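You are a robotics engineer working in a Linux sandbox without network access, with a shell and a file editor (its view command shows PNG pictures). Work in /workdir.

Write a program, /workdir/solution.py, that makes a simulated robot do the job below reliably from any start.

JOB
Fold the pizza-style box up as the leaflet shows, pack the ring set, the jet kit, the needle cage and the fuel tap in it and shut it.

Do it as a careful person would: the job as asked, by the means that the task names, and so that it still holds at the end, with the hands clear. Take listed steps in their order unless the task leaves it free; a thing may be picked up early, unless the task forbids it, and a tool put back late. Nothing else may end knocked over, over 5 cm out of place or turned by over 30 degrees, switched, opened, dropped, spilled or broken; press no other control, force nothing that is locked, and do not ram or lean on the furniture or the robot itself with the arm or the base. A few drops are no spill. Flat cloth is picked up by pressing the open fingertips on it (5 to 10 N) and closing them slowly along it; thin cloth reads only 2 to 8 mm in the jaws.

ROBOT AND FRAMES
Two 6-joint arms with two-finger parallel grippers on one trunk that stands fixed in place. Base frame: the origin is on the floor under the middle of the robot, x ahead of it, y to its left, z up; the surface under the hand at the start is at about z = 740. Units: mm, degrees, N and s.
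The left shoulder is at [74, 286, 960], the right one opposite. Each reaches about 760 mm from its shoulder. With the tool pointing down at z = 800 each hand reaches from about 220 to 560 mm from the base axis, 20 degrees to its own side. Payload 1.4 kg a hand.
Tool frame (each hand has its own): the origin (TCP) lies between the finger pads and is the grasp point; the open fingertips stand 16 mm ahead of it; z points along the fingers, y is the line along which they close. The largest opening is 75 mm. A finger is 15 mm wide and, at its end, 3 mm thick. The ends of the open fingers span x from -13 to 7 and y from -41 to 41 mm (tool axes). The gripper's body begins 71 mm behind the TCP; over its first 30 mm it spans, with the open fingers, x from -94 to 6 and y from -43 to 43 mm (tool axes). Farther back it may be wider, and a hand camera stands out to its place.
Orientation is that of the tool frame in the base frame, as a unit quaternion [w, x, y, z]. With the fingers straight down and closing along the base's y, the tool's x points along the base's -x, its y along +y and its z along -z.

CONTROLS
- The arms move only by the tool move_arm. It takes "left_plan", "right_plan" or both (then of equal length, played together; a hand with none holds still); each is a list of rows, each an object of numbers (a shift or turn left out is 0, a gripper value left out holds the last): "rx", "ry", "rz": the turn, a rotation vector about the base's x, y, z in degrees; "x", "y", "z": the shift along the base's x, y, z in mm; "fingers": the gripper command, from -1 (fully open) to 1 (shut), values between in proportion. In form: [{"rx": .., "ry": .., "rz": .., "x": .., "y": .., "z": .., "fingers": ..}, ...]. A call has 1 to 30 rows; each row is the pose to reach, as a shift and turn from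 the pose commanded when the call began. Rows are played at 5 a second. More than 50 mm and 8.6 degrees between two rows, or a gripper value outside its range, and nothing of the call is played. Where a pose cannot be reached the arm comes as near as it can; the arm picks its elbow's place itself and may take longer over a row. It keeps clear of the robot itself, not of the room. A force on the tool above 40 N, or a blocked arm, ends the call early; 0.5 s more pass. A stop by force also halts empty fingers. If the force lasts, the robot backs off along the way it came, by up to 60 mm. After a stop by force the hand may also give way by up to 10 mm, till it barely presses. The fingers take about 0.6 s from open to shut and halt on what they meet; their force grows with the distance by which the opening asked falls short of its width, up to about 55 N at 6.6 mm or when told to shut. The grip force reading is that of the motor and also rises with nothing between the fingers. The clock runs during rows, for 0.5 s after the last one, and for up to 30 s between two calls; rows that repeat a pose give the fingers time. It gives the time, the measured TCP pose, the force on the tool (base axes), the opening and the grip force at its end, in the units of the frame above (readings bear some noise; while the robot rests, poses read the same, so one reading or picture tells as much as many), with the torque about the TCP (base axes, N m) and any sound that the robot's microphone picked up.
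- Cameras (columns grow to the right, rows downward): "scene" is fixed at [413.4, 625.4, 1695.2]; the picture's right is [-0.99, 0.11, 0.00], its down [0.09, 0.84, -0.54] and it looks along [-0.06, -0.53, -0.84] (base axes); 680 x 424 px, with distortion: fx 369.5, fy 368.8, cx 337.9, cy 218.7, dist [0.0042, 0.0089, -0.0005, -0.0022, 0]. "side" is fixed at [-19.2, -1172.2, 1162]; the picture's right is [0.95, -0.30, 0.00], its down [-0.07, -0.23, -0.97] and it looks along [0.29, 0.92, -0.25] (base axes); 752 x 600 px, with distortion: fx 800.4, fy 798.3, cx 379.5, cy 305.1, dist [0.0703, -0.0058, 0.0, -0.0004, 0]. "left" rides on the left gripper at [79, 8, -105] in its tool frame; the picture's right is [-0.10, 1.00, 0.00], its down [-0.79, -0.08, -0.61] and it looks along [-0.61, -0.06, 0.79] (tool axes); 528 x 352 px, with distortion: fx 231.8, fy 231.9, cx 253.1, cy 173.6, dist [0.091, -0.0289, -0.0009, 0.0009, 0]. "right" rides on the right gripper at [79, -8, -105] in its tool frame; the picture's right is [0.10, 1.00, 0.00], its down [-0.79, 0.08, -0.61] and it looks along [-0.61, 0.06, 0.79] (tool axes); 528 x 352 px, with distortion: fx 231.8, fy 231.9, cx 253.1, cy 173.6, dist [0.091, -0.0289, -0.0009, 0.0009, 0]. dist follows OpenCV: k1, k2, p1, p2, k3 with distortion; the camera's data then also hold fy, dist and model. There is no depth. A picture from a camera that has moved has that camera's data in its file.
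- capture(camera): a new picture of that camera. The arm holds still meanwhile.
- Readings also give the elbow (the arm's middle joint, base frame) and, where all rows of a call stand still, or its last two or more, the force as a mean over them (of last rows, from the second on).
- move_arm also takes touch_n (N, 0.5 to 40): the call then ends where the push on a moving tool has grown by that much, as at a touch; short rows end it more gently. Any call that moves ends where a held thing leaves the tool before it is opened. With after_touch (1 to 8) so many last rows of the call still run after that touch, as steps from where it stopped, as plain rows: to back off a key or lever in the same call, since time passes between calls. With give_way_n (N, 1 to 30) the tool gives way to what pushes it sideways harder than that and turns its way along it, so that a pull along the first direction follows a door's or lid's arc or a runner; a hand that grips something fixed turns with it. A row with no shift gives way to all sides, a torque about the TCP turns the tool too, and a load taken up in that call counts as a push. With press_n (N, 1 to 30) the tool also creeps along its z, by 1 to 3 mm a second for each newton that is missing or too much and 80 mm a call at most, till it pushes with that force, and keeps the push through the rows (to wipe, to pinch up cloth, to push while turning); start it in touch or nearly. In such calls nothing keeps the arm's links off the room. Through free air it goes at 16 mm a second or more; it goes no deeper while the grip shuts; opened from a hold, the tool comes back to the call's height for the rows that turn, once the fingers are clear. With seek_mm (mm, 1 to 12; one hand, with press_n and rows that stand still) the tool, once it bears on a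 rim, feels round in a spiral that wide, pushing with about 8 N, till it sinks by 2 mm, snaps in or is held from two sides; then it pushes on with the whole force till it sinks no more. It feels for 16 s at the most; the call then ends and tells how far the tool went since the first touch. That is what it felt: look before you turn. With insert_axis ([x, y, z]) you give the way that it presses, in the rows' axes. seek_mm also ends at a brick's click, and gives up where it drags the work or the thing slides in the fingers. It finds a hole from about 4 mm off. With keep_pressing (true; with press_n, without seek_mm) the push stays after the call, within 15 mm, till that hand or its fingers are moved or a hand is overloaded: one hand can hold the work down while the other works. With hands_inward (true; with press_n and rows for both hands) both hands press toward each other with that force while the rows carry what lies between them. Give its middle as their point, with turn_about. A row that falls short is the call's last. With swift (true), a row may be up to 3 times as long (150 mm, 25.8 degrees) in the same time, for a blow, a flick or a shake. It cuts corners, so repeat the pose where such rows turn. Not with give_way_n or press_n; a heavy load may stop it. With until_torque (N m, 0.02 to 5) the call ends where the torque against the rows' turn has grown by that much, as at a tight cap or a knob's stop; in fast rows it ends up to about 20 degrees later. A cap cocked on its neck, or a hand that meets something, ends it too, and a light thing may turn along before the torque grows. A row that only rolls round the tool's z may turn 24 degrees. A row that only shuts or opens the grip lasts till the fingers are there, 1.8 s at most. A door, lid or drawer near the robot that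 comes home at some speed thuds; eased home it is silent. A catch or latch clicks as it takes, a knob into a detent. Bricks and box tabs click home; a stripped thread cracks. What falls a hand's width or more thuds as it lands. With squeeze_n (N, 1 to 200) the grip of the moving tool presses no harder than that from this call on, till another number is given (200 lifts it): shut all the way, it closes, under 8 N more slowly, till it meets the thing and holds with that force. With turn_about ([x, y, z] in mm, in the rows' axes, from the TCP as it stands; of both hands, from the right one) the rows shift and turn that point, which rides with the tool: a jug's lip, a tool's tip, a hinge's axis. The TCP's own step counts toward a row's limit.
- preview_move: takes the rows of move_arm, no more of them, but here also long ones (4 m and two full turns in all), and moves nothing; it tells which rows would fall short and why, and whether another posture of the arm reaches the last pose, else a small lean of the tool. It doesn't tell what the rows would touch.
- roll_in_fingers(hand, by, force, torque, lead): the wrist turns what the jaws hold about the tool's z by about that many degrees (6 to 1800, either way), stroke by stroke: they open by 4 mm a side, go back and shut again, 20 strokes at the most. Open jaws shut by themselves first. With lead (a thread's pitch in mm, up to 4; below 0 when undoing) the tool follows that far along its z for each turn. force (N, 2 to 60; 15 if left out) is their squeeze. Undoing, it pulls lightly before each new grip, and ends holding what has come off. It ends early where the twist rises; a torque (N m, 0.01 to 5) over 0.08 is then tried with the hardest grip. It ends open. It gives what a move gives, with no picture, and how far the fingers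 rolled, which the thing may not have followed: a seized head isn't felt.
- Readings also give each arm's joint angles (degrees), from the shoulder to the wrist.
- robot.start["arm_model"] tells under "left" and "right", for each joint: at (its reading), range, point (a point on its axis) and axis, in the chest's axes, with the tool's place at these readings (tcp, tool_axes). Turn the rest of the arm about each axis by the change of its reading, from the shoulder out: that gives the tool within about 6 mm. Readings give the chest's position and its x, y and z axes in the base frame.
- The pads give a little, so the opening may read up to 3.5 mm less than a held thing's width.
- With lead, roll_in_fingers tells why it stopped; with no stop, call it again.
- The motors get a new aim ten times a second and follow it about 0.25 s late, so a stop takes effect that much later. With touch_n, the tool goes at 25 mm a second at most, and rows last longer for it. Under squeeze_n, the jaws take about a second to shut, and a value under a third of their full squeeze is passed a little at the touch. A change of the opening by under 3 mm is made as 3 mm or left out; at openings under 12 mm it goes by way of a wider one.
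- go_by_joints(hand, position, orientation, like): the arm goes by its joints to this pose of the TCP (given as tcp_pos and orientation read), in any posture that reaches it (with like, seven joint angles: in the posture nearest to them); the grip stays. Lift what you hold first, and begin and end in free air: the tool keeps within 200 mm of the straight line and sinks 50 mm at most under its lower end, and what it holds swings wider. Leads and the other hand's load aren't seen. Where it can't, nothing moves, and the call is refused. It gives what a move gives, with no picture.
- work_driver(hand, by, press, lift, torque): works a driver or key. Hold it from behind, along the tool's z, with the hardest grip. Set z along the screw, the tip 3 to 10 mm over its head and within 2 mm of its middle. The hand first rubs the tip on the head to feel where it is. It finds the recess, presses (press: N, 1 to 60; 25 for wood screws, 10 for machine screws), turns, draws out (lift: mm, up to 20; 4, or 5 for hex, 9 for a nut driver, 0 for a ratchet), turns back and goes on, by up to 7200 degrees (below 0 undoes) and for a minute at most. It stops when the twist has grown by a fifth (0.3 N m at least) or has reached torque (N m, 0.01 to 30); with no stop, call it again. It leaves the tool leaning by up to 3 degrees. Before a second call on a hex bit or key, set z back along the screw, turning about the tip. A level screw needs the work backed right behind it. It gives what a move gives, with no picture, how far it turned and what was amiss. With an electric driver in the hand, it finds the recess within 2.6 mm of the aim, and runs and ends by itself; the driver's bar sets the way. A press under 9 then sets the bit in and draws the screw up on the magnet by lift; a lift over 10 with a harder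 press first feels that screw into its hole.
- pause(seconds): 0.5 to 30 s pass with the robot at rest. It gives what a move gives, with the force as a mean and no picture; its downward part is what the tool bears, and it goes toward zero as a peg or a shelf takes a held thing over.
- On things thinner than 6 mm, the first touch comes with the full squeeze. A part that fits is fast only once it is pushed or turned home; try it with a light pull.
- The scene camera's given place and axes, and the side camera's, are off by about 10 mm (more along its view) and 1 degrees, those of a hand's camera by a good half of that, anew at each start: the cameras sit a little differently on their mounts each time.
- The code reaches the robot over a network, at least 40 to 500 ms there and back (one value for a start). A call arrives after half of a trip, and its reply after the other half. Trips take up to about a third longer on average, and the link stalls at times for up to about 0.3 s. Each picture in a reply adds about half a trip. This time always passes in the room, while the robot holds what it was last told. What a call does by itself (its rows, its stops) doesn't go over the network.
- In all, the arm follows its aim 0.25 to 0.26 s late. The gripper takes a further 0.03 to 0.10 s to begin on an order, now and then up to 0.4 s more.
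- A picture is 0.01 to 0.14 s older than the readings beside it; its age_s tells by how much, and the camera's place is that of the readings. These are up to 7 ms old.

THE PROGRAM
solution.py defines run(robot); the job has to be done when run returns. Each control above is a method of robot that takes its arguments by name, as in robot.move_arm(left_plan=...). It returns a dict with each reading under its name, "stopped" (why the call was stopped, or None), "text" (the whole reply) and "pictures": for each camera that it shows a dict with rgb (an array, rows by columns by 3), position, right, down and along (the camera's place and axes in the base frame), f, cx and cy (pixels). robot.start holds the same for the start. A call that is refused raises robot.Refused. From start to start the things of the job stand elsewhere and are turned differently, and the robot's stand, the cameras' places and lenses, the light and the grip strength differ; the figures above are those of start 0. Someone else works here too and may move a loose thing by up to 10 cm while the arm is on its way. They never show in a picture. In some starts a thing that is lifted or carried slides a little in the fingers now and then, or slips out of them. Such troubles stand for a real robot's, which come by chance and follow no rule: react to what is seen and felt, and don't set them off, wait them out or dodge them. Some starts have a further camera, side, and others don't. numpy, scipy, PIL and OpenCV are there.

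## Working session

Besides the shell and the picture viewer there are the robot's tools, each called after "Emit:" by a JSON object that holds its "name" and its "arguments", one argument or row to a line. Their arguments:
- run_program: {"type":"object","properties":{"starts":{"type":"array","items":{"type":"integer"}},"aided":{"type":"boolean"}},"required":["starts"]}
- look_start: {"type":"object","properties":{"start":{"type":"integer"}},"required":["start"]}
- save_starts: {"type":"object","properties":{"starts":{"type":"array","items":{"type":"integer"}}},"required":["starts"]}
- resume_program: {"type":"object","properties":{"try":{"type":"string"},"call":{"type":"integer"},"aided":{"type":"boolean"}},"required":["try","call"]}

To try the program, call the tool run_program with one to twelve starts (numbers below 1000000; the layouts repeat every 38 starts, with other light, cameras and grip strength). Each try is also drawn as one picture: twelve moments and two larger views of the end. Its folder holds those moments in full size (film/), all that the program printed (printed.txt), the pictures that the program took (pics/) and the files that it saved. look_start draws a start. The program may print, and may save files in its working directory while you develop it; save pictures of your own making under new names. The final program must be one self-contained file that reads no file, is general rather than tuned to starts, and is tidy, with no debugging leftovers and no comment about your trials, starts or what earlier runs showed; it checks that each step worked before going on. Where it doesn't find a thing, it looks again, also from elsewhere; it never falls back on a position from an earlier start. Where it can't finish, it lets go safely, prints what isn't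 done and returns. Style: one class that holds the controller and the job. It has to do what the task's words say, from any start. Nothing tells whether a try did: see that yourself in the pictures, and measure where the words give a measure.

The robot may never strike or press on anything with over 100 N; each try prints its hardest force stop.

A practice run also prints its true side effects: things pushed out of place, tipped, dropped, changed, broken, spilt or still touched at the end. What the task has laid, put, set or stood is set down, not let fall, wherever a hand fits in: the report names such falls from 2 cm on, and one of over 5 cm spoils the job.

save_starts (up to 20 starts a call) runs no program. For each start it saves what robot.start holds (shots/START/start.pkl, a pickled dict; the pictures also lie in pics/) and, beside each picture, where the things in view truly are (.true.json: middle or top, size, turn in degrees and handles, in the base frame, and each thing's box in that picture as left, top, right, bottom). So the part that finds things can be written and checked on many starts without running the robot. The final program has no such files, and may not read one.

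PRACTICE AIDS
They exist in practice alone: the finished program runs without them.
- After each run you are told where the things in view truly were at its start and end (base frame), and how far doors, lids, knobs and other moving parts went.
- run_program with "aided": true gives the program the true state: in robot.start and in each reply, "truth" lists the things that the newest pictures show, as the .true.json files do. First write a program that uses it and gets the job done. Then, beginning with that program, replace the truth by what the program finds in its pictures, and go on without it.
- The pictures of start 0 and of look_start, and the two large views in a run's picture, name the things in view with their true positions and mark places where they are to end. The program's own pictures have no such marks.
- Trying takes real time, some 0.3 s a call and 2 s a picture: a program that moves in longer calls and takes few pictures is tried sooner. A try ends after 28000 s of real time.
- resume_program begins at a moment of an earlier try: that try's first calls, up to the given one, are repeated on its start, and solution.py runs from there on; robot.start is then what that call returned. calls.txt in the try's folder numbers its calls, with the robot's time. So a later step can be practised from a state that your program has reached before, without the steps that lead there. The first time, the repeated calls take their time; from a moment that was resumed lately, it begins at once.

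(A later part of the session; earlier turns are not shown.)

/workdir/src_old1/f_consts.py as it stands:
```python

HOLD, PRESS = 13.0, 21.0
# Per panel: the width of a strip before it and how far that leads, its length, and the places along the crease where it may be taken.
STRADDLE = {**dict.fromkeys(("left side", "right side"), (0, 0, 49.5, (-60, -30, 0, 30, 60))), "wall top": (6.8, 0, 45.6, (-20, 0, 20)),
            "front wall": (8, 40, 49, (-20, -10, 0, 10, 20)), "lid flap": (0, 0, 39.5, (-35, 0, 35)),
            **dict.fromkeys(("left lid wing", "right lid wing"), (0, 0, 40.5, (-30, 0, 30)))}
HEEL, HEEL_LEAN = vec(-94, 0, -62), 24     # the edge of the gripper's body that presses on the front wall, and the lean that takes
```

```bash
cd /workdir && wc -l src/* dev.py sol.py solution.py && cat solution.py
```

```text
   230 src/a_model.py
   221 src/b_vision.py
   280 src/c_control.py
   271 src/d_look.py
   319 src/e_fold.py
    17 src/f_consts.py
   105 src/g_front.py
   117 src/h_lid.py
   160 src/i_parts.py
    51 src/j_job.py
   166 src/old_e_fold.txt
    34 src/old_iron.txt
    88 dev.py
  1771 sol.py
     4 solution.py
  3834 total
import sys; sys.path.insert(0,'/workdir')
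from dev import *
def run(robot):
    Dev(robot).job()
```

```bash
cd /workdir && cat src/g_front.py
```

```text
    def fork(self, flip, lean, along, s, z, tilt, width):
        """The pose whose leading fingertip stands s before the front wall's crease and z over it, with the other finger behind it."""
        middle, axis, out, up = crease("front wall", {})
        closing, pointing = flip * (up * sin(tilt) - out * cos(tilt)), -out * sin(tilt) - up * cos(tilt)
        R = np.c_[np.cross(closing, pointing), closing, pointing] @ ry(lean)
        tip = fingertip(R, pointing) * (1, 0, 1) + (0, flip * width / 2, 0)
        return (middle + axis * along + out * s + up * z - R @ tip, R), tip

    def lip(self, reach):
        """How far before the front wall's crease and how high a place on the inner wall lies."""
        wall, top, inner = np.cumsum([self.angles()[name] for name in FRONT[:3]])
        return sum(length * vec(cos(a), sin(a)) for length, a in ((49, wall), (6.8, top), (reach, inner)))

    def fork_stroke(self, steps, picks, alongs, walls=()):
        """Chooses how the right hand takes a stroke's steps and has the left hold the box; gives the grip, poses, openings and loads."""
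        def pose(grip, steeper, s, z, tilt, width, *_):
            return self.fork(*grip, s, z, min(tilt, 52 - steeper), width)

        obstacles, options = [self.obstacles({"front wall": wall, "inner wall": inner}, FRONT) for _, wall, inner in picks], []
        for flip, lean, along, steeper in product((-1, 1), (-15, 0, 15), alongs, (0, 8)):
            grip = flip, lean, flip * along
            score, path = self.rate("right", [pose(grip, steeper, *steps[i])[0] for i, *_ in picks], [steps[i][3] for i, *_ in picks], obstacles)
            heel, room = self.solve("right", *self.fork(flip, HEEL_LEAN, flip * along, -9, 16, 0, 10)[0]) if walls else (path[0], 10)
            if min(score, room) > 0:
                cost = abs(lean) / 5 + abs(along - alongs[0]) / 10 + steeper
                options.append((min(score, 8) + min(room, 10) - cost, path + [heel], (grip, steeper)))
        plan = self.team("right", options, obstacles[-1:], "reach the front wall with both hands", walls)
        if plan:
            poses, tips = zip(*(pose(*plan, *step) for step in steps))
            if self.approach("right", poses[0][0] - poses[0][1][:, 2] * 25, poses[0][1], steps[0][3]):
                return plan[0], poses, [step[3] for step in steps], [np.r_[0, step[4:], tip] for step, tip in zip(steps, tips)]

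    def fold_front(self, goes=8):
        """Raises the front wall, lays its flaps over the ears and presses them down till their tabs click."""
        for _ in range(goes):
            if self.angles()["front wall"] < 38:
                for ear in ("right front ear", "left front ear"):
                    self.turn_ear(ear, 68, 104)
                if self.lip(45)[1] < 16:
                    self.fold_flat("wall top", 28, "front")
                self.slide("front", 1.5)
                self.raise_front()
            elif self.roll_over():
                return
        raise Unfinished("lock the front wall")

    def raise_front(self):
        """Wedges the shut fingers under the front wall's flaps and on under the wall, and pushes it upright."""
        edge = max(self.lip(48)[0], 62)
        steps = [(s, 5.5, 52, 0, 0, 0) for s in (edge + 14, edge + 3, (edge + 56) / 2)] + [(58, 7, 52, 0, 1.5, 0.5)]
        steps += [(r * cos(a) + 2 * sin(a), r * sin(a), 52, 0, f * sin(a + 25), f * cos(a + 25)) for r, a, f in (
            (52, 15, 2), (47, 28, 2.5), (44, 42, 3), (42, 56, 3), (41, 69, 3.5), (40, 81, 4), (40, 91, 4.5))]
        stroke = self.fork_stroke(steps, ((0, 0, 25), (5, 35, 30), (-1, 90, 30)), (0, 25, -25, 50, -50))
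        if stroke:
            grip, poses, widths, loads = stroke
            self.steer("right", poses, widths, loads, (1, 4, 7, 9))
            back = [self.fork(*grip, s, z, 48, 0)[0] for s, z in ((16, 37), (30, 30), (48, 26), (75, 36), (95, 60), (90, 90))]
            self.follow("right", back, load=np.zeros(6), free=True)
            self.doubt(PLACE, (4, 4, 1.5))
            for name, angle, spread in (("front wall", 46, 10), ("wall top", 3, 3), ("inner wall", max(25, self.angles()["inner wall"]), 8)):
                self.expect(name, angle, spread)
            for name in SIDES + FRONT[3:]:
                self.expect(name, self.angles()[name] - 3 * (name in SIDES), 5)
            self.look("right", [{"front wall": a} for a in (0, 15, 30)])

    def roll_over(self):
        """Rolls the flaps over the ears with one finger while the other holds the front wall against the upright side."""
        s, z = self.lip(32)
        steps = [(max(s, 25) + 22, z, 52, 44, 0, 0), (max(s, 15), z, 52, 44, 1, 0), (max(s, 15) / 2 - 3, (z + 74) / 2, 52, 44, 2, 0),
                 (-10, 75, 52, 44, 3, -1), (-25, 74, 52, 44, 4, -2), (-29, 62, 40, 40, 2, -4), (-29, 48, 25, 34, 0.5, -5),
                 (-26, 34, 10, 29, -0.5, -6), (-22, 20, 0, 25, 0, -6)]
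        picks = (0, 50, 30), (4, 90, 60), (-1, 90, 150)
        if self.angles()["front wall"] > 75:
            steps, picks = [(-22, z, 0, 30, 0, 0) for z in np.linspace(45, 20, 9)], picks[-1:]
        stroke = self.fork_stroke(steps, picks, (56, 48, 62), SIDES[:1])
        if not stroke:
            return False
        hand, (grip, poses, widths, loads) = "right", stroke
        self.steer(hand, poses[:6], widths[:6], loads[:6], (2, 4, 5))
        for push in (0, 3, 6, 6):
            self.follow(hand, poses[6:7] + poses[6:], widths[6:7] + widths[6:], [load - (0, 0, push, 0, 0, 0) for load in loads[6:7] + loads[6:]], rest=2)
            if self.pose(hand)[0][2] < 50:
                self.seat_front(hand, grip, poses[-1])
                break
            self.go(hand, *poses[5], widths[5], np.zeros(6), rest=2)
        p, R = self.fork(*grip, -10, 22, 0, 30)[0]
        self.follow(hand, self.line(self.pose(hand), (p + UP * 70, R)), 34, np.zeros(6), free=True)
        self.doubt(PLACE, (4, 4, 1.5))
        for name, angles in (("front wall", (53, 89.5)), ("wall top", (12, 88)), ("inner wall", (65, 91.5)), ("left front ear", (88, 90)),
                             ("right front ear", (80, 90)), ("left side", (90, 89)), ("right side", (78, 89))):
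            self.expect(name, angles[self.locked], 0.7 if self.locked else 8)
        self.look(hand, [] if self.locked else [dict(zip(FRONT, angles)) for angles in ((90, 71, 108), (60, 40, 75), (48, 5, 40))])
        return self.locked

    def seat_front(self, hand, grip, start):
        """Presses the doubled wall down with the gripper's body while the fingers squeeze it, till its tabs click."""
        end = self.fork(grip[0], HEEL_LEAN, grip[2], -9, 16, -2, 10)[0]
        self.follow(hand, self.line(start, (end[0] + UP * 10, end[1]), 30), [24, 21, 18, 16], np.zeros(6), free=True)
        self.follow(hand, [end] * 3, 16, np.zeros(6))
        for force in (26, 30, 33, 35, 35):
            self.follow(hand, [end] * 9, [15, 15, 15, 15, 8, 4, 4, 4, 11], [np.r_[-UP * min(f, force), HEEL] for f in (7, 14, 21, 28, 35)], rest=2)
            if self.locked:
                break
        self.follow(hand, [end] * 4, 30, [np.r_[-UP * f, HEEL] for f in (20, 15, 7, 0)])
```

```bash
cd /workdir && cat src/c_control.py src/f_consts.py src/j_job.py
```

```text
# ---------------------------------------------------------------- the controller and the job

# What is estimated: the box's pose, each arm's joint and place errors, and the creases' angles.
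BOX, PLACE = np.arange(6), np.array([0, 1, 5])
ERRORS = {"left": np.arange(6, 15), "right": np.arange(15, 24)}
ANGLE = {name: 24 + i for i, name in enumerate(CREASES)}
DOUBT = np.r_[30, 30, 0.3, 0.05, 0.05, 8, np.tile([1.2, 1.5, 1.5, 2.5, 2.5, 2.5, 2, 2, 2], 2), np.full(len(CREASES), 0.2)]


class Unfinished(Exception):
    """A step of the job could not be done."""


class BoxPacker:
    def __init__(self, robot):
        self.robot, self.reply = robot, robot.start
        self.state, self.cov = np.zeros(len(DOUBT)), np.diag(DOUBT ** 2)
        self.state[:3] = 400, 100, TABLE
        self.mount = {h: (CAMERA_AXES[h], vec(79, 8 * SIDE[h], -105)) for h in HANDS}
        self.sent = {h: self.reading(h) for h in HANDS}     # the pose last commanded
        self.aim = {h: self.joints(h) for h in HANDS}       # the joint readings last aimed at
        self.way = {h: np.zeros(6) for h in HANDS}          # the way each joint last went
        self.load = {h: np.zeros(6) for h in HANDS}         # the push last asked for, and its place in the tool frame
        self.adrift = dict.fromkeys(HANDS, 0.0)             # the variance that a stop has left in the commanded joints
        self.holder = None                                  # the hand that holds the box still
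        self.locked = False                                 # whether the front wall's tabs are home
        self.table = vec(150, -600)                         # the near edge and the right end of the table
        self.leaflet = np.zeros((0, 3))                     # points on the leaflet's face
        self.parts = {}                                     # where each part was last seen or set down
        self.blue = {}                                      # the table's hues in each camera

    # ------------------------------------------------------------ where things are

    def reading(self, hand):
        w, x, y, z = self.reply[hand + "_orientation"]
        return vec(*self.reply[hand + "_tcp_pos"]), Rotation.from_quat([x, y, z, w]).as_matrix()

    def joints(self, hand):
        return inverse(hand, *self.reading(hand))[0]

    def width(self, hand):
        return self.reply[hand + "_width"]

    def box(self):
        return self.state[:3].copy(), rz(self.state[5]) @ ry(self.state[4]) @ rx(self.state[3])

    def angles(self):
        return {name: self.state[i] for name, i in ANGLE.items()}

    def arm(self, hand, q=None):
        """Like forward, but where the arm truly is when its joints read q."""
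        error = self.state[ERRORS[hand]]
        p, R, places, axes = forward(hand, (self.joints(hand) - SLACK * self.way[hand] if q is None else q) + error[:6])
        return p + error[6:], R, places + error[6:], axes

    def pose(self, hand, q=None):
        """The tool's true pose in the box frame."""
        return self.in_box(*self.arm(hand, q)[:2])

    def in_box(self, p, R):
        """A pose of the base frame in the box frame."""
        origin, axes = self.box()
        return (p - origin) @ axes, axes.T @ R

    def solve(self, hand, p, R):
        """The joint readings for a true pose in the box frame, and their room."""
        (origin, axes), error = self.box(), self.state[ERRORS[hand]]
        q = inverse(hand, origin + axes @ p - error[6:], axes @ R)
        return q[0] - error[:6], q[1]

    def doubt(self, indices, spread):
        self.cov[indices, indices] += np.square(spread)

    def expect(self, name, angle, spread):
        """Forgets what was known about a crease's angle."""
        i = ANGLE[name]
        self.state[i], self.cov[i], self.cov[:, i] = angle, 0, 0
        self.cov[i, i] = spread ** 2

    # ------------------------------------------------------------ moving

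    def give(self, hand, q, load):
        """How far the joints yield to a push (box frame) at a place on the tool."""
        p, R, places, axes = forward(hand, q)
        return np.degrees(np.cross(axes, p + R @ load[3:] - places) @ (self.box()[1] @ load[:3]) / 1000 / STIFFNESS)

    def commands(self, hand, path, loads, rows):
        """The poses to command so that the soft joints, with their friction and the load, follow a path."""
        poses, last, way = [], self.joints(hand) - SLACK * self.way[hand], np.zeros(6)
        for i in range(rows):
            q, load = path[min(i, len(path) - 1)], loads[min(i, len(loads) - 1)]
            moves = abs(q - last) > 0.05
            way, last = np.where(moves, np.sign(q - last), way), np.where(moves, q, last)
            places, give = forward(hand, q)[2], self.give(hand, q, load)
            burden = 0.022 * np.linalg.norm((places[3] + places[4] - 2 * places[1])[:2]) / 2 - give[1]
            command = q + SAG + (FRICTION + SLACK + vec(0, 0.1, 0, 0, 0, 0) * abs(burden)) * way + give
            poses.append(forward(hand, np.clip(command, LIMITS[:, 0] + 0.5, LIMITS[:, 1] - 0.5))[:2])
        self.aim[hand], self.load[hand], self.way[hand] = q, load, np.where(way != 0, way, self.way[hand])
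        return poses

    def play(self, paths, widths={}, loads={}, rest=1, free=False, **options):
        """Plays paths of joint readings with their openings and loads; False if the robot cut them short."""
        rows, start = max(map(len, paths.values())) + rest, {h: self.joints(h) for h in paths}
        poses = {h: [self.sent[h]] + self.commands(h, path, np.atleast_2d(loads.get(h, self.load[h])), rows)
                 for h, path in paths.items()}
        steps = []
        for i in range(rows):
            moves = {h: (*P[i], P[i + 1][0] - P[i][0], turn_of(P[i + 1][1] @ P[i][1].T)) for h, P in poses.items()}
            n = 1 + int(max(max(np.linalg.norm(shift) / 49, np.linalg.norm(rot) / 8.5) for _, _, shift, rot in moves.values()))
            steps += [(i, {h: (p + shift * k / n, turn(rot * k / n) @ R) for h, (p, R, shift, rot) in moves.items()})
                      for k in range(1, n + 1)]
        whole = True
        while steps and whole:
            part, steps, plans = steps[:30], steps[30:], {}
            before = dict(self.sent)
            for h in paths:
                (p0, R0), plans[h + "_plan"] = self.sent[h], []
                for i, step in part:
                    row = dict(zip(("x", "y", "z", "rx", "ry", "rz"), np.r_[step[h][0] - p0, turn_of(step[h][1] @ R0.T)].tolist()))
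                    if widths.get(h) is not None:
                        row["fingers"] = float(np.clip(1 - 2 * np.take(widths[h], i, mode="clip") / OPEN, -1, 1))
                    plans[h + "_plan"].append(row)
                self.sent[h] = part[-1][1][h]
            self.reply = self.robot.move_arm(**plans, **options)
            self.locked = self.locked or "click" in self.reply["text"]
            short = re.search(r"out of reach.*?row (\d+).*?short by ([\d.]+)", self.reply["text"])
            whole = not (self.reply["stopped"] or short)
            if self.reply["stopped"]:
                self.resume(*HANDS)
            elif short:
                for h in paths:
                    (p, R), (p1, _) = ([before[h]] + [step[h] for _, step in part])[int(short[1]) - 1:][:2]
                    self.resume(h)
                    self.sent[h] = p + (p1 - p) * max(0, 1 - float(short[2]) / (np.linalg.norm(p1 - p) + 0.1)), R
        for h in paths:
            moved = np.minimum(abs(self.joints(h) - start[h]), 30)
            self.doubt(ERRORS[h][:6], np.sqrt(0.003 * moved + 0.0001 * moved ** 2) + np.minimum(moved, 0.3) * vec(2, 2, 2, 4, 4, 4) / 10)
            if free and rest and np.linalg.norm(self.sent[h][0] - self.reading(h)[0]) > 45:
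                self.resume(h)
                whole = False
            if free and whole and rest and self.adrift[h] > 0.01:
                gain = self.adrift[h] / (self.adrift[h] + 0.05 + 0.1 * (moved.max() > 12))
                short = (self.aim[h] + SLACK * self.way[h] - self.joints(h)) * (moved > 0.1)
                self.sent[h] = forward(h, inverse(h, *self.sent[h])[0] - gain * short)[:2]
                self.adrift[h] *= 1 - gain
        return whole

    def follow(self, hand, poses, width=None, load=None, **options):
        """Moves one hand through poses in the box frame."""
        return self.play({hand: [self.nearest(hand, *pose) for pose in poses]}, {hand: width},
                         {} if load is None else {hand: load}, **options)

    def grip(self, hand, width, squeeze=200):
        """Moves the fingers alone and returns their opening."""
        self.reply = self.robot.move_arm(**{hand + "_plan": [{"fingers": 1 - 2 * width / OPEN}]}, squeeze_n=squeeze)
        if self.reply["stopped"]:
            self.resume(*HANDS)
        return self.width(hand)

    def resume(self, *hands):
        """Takes up the measured poses as the commanded ones, as the robot does after a stop."""
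        for h in hands:
            self.sent[h], self.aim[h], self.adrift[h], self.load[h] = self.reading(h), self.joints(h), 4.0, np.zeros(6)

    def steer(self, hand, poses, widths, loads, ends):
        """Like follow, but in parts that end at these rows; each part makes up for the lag that the last one left."""
        offset = np.zeros(3)
        for a, b in zip((0, *ends), (*ends, len(poses))):
            self.follow(hand, [(p + offset, R) for p, R in poses[a:b]], widths[a:b], loads[a:b])
            offset = np.clip(offset + 0.7 * (poses[b - 1][0] - self.pose(hand)[0]), -10, 10)

    def line(self, start, end, step=30):
        (p0, R0), (p, R) = start, end
        rot = turn_of(R @ R0.T)
        n = 1 + int(max(np.linalg.norm(p - p0), 5 * np.linalg.norm(rot)) / step)
        return [(p0 + (p - p0) * k / n, turn(rot * k / n) @ R0) for k in range(1, n + 1)]

    def go(self, hand, p, R, width=None, load=None, step=30, **options):
        return self.follow(hand, self.line(self.pose(hand, self.aim[hand]), (p, R), step), width, load, **options)

    def nearest(self, hand, p, R):
        """Joint readings that put the tool at p, leaning it outward from R as far as that needs."""
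        q, room = self.solve(hand, p, R)
        if room > 0:
            return q
        level = self.box()[1].T @ forward(hand, q)[3][1]
        tries = [self.solve(hand, p, turn(-level * lean) @ R) for lean in range(0, 61, 4)]
        return next((q for q, room in tries if room > 2), max(tries, key=lambda t: t[1])[0])

    # ------------------------------------------------------------ keeping clear

    def obstacles(self, angles={}, touched=()):
        """The raised panels, with these angles changed, and the parts: axes, shifts, bounds, rim points, and which may be touched."""
        blocks = []
        for i, (R, shift) in enumerate(zip(*frames({**self.angles(), **angles}))):
            rim = RIMS[i] @ R.T + shift
            if rim[:, 2].max() > 6:
                blocks.append((R, shift, LOW[i], HIGH[i], NAMES[i] in touched, rim))
        for name, place in self.parts.items():
            if name not in touched:
                (shift, R), corner = self.in_box(vec(*place[:2], TABLE), rz(place[2])), vec(*PARTS[name][0]) * (0.5, 0.5, 1)
                rim = np.array(list(product((-1, -0.5, 0, 0.5, 1), (-1, 0, 1), (1,)))) * corner @ R.T + shift
                blocks.append((R, shift, corner * (-1, -1, 0), corner, False, rim))
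        *columns, rims = zip(*blocks, (np.eye(3), np.zeros(3), LOW[0] - 99 * UP, HIGH[0] - 99 * UP, False, -99 * UP[None]))
        return (*map(np.array, columns), np.vstack(rims), np.repeat(columns[-1], [len(rim) for rim in rims]))

    def clearance(self, hand, q, width, obstacles):
        """The room round a hand to the table, the box and what stands near; the fingers' ends need less."""
        p, R = self.pose(hand, q)
        axes, shifts, low, high, touched, rims, rim_touched = obstacles
        own = hand_points(width)
        points, rims = own @ R.T + p, (rims - p) @ R
        room = (points[8:, 2] + np.interp(own[8:, 2], (-20, 10), (0, 12))).min()
        gaps = box_distance((points - shifts[:, None]) @ axes, low[:, None], high[:, None])
        for gap, z, touch in ((gaps, own[:, 2], touched[:, None]), (hand_distance(rims, width) - CARD / 2, rims[:, 2], rim_touched)):
            room = min(room, (gap + np.where(touch, np.interp(z, (-45, -15), (3, 25)), np.interp(z, (-30, 10), (-4, 0)))).min())
        centres, radii = balls(hand, q)
        return min(room, body_gap(hand, q, width), (cdist(self.leaflet, centres) - radii).min(initial=99) - 10)

    def rate(self, hand, poses, widths, obstacles, press=0):
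        """How well a hand can take these poses: the least of its margins, counted up to what is ample, and its joints."""
        path, worst = [], 12
        for pose in poses:
            q, room = self.solve(hand, *pose)
            path.append(q)
            worst = min(worst, room * 1.5 - 3)
            if worst <= 0:
                return worst, path
        for i, q in enumerate(path):
            width = np.take(widths, i, mode="clip")
            worst = worst > 0 and min(worst, self.clearance(hand, q, width, obstacles[min(i, len(obstacles) - 1)]))
            if press and worst > 0:
                worst = min(worst, body_gap(hand, q + self.give(hand, q, vec(0, 0, -press, 0, 0, TIP)), width))
        return worst, path

    def route(self, hand, goal, height):
        """Joint path up to a height, across and down to the goal."""
        ends = []
        for q in (self.aim[hand], goal):
            p, R = self.pose(hand, q)
            n = int(np.ceil(max(0, height - p[2]) / 35))
            ends.append([q] + [self.nearest(hand, p + UP * (height - p[2]) * k / n, R) for k in range(1, n + 1)])
        a, b = ends[0][-1], ends[1][-1]
        (p0, R0), (p1, R1) = forward(hand, a)[:2], forward(hand, b)[:2]
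        n = 1 + int(max(np.linalg.norm(p1 - p0) / 42, np.linalg.norm(turn_of(R1 @ R0.T)) / 7.5, abs(b - a).max() / 8))
        across = list(np.linspace(a, b, n + 1)[1:])
        return ends[0][1:] + across + ends[1][-2::-1], across[:-1]

    def park(self, hand):
        pose = self.in_box(vec(300, 400 * SIDE[hand], TABLE + 190), ry(-15) @ DOWN)
        self.travel(hand, self.nearest(hand, *pose), rest=0, alone=True)

    def make_room(self, hand, path):
        """Parks the other hand if it is near this hand's path."""
        other = OTHER[hand]
        if min(gap_between(balls(hand, q), balls(other, self.aim[other])) for q in path) < 45:
            self.let_go()
            self.park(other)

    def travel(self, hand, goal, width=None, rest=2, alone=False, later=()):
        """Brings a hand to these joint readings over everything in the way, first parking the other hand if it is near."""
        if self.holder == hand:
            self.holder = None
        opening = self.width(hand) if width is None else width
        near = np.linalg.norm(self.pose(hand, goal)[0] - self.pose(hand)[0]) < 80 and abs(goal - self.aim[hand]).max() < 30
        best, obstacles = None, self.obstacles()
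        for height in (0,) * bool(near) + (85, 120, 170, 230, 290):
            path, across = self.route(hand, goal, height)
            room = min([25] + [self.clearance(hand, q, max(opening, self.width(hand)), obstacles) for q in across])
            if best is None or room > best[0]:
                best = room, path
            if room > 10:
                break
        path = best[1]
        if not alone and self.holder is None:
            self.make_room(hand, [*path, *later])
        widths = None if width is None else [self.width(hand)] * min(2, len(path) - 1) + [width]
        return self.play({hand: path}, {hand: widths}, {hand: np.zeros(6)}, rest=rest, free=True)


HOLD, PRESS = 13.0, 21.0
# Per panel: the width of a strip before it, its length, and the places along the crease where it may be taken.
STRADDLE = {**dict.fromkeys(("left side", "right side"), (0, 49.5, (-60, -30, 0, 30, 60))), "wall top": (6.8, 45.6, (-20, 0, 20)),
            "lid flap": (0, 41, (-35, 0, 35)), **dict.fromkeys(("left lid wing", "right lid wing"), (0, 41, (-30, 0, 30)))}
HEEL, HEEL_LEAN = vec(-94, 0, -62), 24     # the edge of the gripper's body that presses on the front wall, and the lean that takes

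SURE = 0.68                                 # the fit from which a part counts as found
# Where the left and the right hand look at the table from: place and roll.
STANCES = (((250, 210, 1000, 0), (250, -260, 1000, 0)), ((400, 120, 950, -30), (420, -230, 930, 20)), ((330, 330, 960, 20), (330, -380, 940, -15)))
# Ways to lift a flat panel: the inner fingertip's distance from the crease, the tool's tilt, its push inward, and where the load lies.
STYLES = ((14, -3, 4, (0.18, 0.3)), (52, -2.4, 0, (0.18, 0.3)), (52, -2.4, 4, (0.2, 0.3, 0.4)))
PAD = vec(-3, 0, 7)                         # the middle of what the fingers hold a part with
# Where the box is best worked on, near to and far from the robot.
STATIONS = {"front": ((365, -55, 10), (445, -145, -6)), "back": ((380, 85, -6), (445, 140, 1)), "lid": ((380, 10, -8), (445, 0, -8))}
SIDES = ("left side", "right side")
FRONT = ("front wall", "wall top", "inner wall", "left front ear", "right front ear")

    # ------------------------------------------------------------ the job

    def fold_sides(self):
        sides = list(SIDES[::1 if self.state[0] > 385 else -1])
        try:
            self.fold_flat(sides[0], 76, "front")
        except Unfinished:
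            sides.reverse()
            self.fold_flat(sides[0], 76, "front")
        for side in sides[::-1]:
            self.fold_flat(side, 76, "front")

    def turn_front_ears(self):
        self.slide("front")
        for ear in ("right front ear", "left front ear"):
            self.turn_ear(ear, 71, 100)

    def turn_back_ears(self):
        self.slide("back")
        for ear in ("right back ear", "left back ear"):
            self.turn_ear(ear, 86, 100)

    def fold_wings(self):
        for name, goal in (("lid flap", 80), ("left lid wing", 90), ("right lid wing", 90)):
            self.fold_flat(name, goal, "back")

    def lift_lid(self):
        self.slide("lid")
        for low in (65, 65, 45, 35, 35):
            wall, lid = self.angles()["back wall"], self.angles()["lid"]
            if wall + lid < 10:
                self.raise_lid()
            else:
                self.stand_lid(low)
                if self.angles()["back wall"] > 24:
                    return
        raise Unfinished("stand the back wall and the lid up")

    def pack_parts(self):
        for name in PARTS:
            self.pack(name)

    def retire(self):
        self.let_go()
        for hand in HANDS:
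            self.park(hand)

    def steps(self):
        return [self.survey, self.clear_way, self.fold_sides, self.turn_front_ears, self.fold_front, self.turn_back_ears,
                self.fold_wings, self.lift_lid, self.pack_parts, self.shut, self.retire]
```

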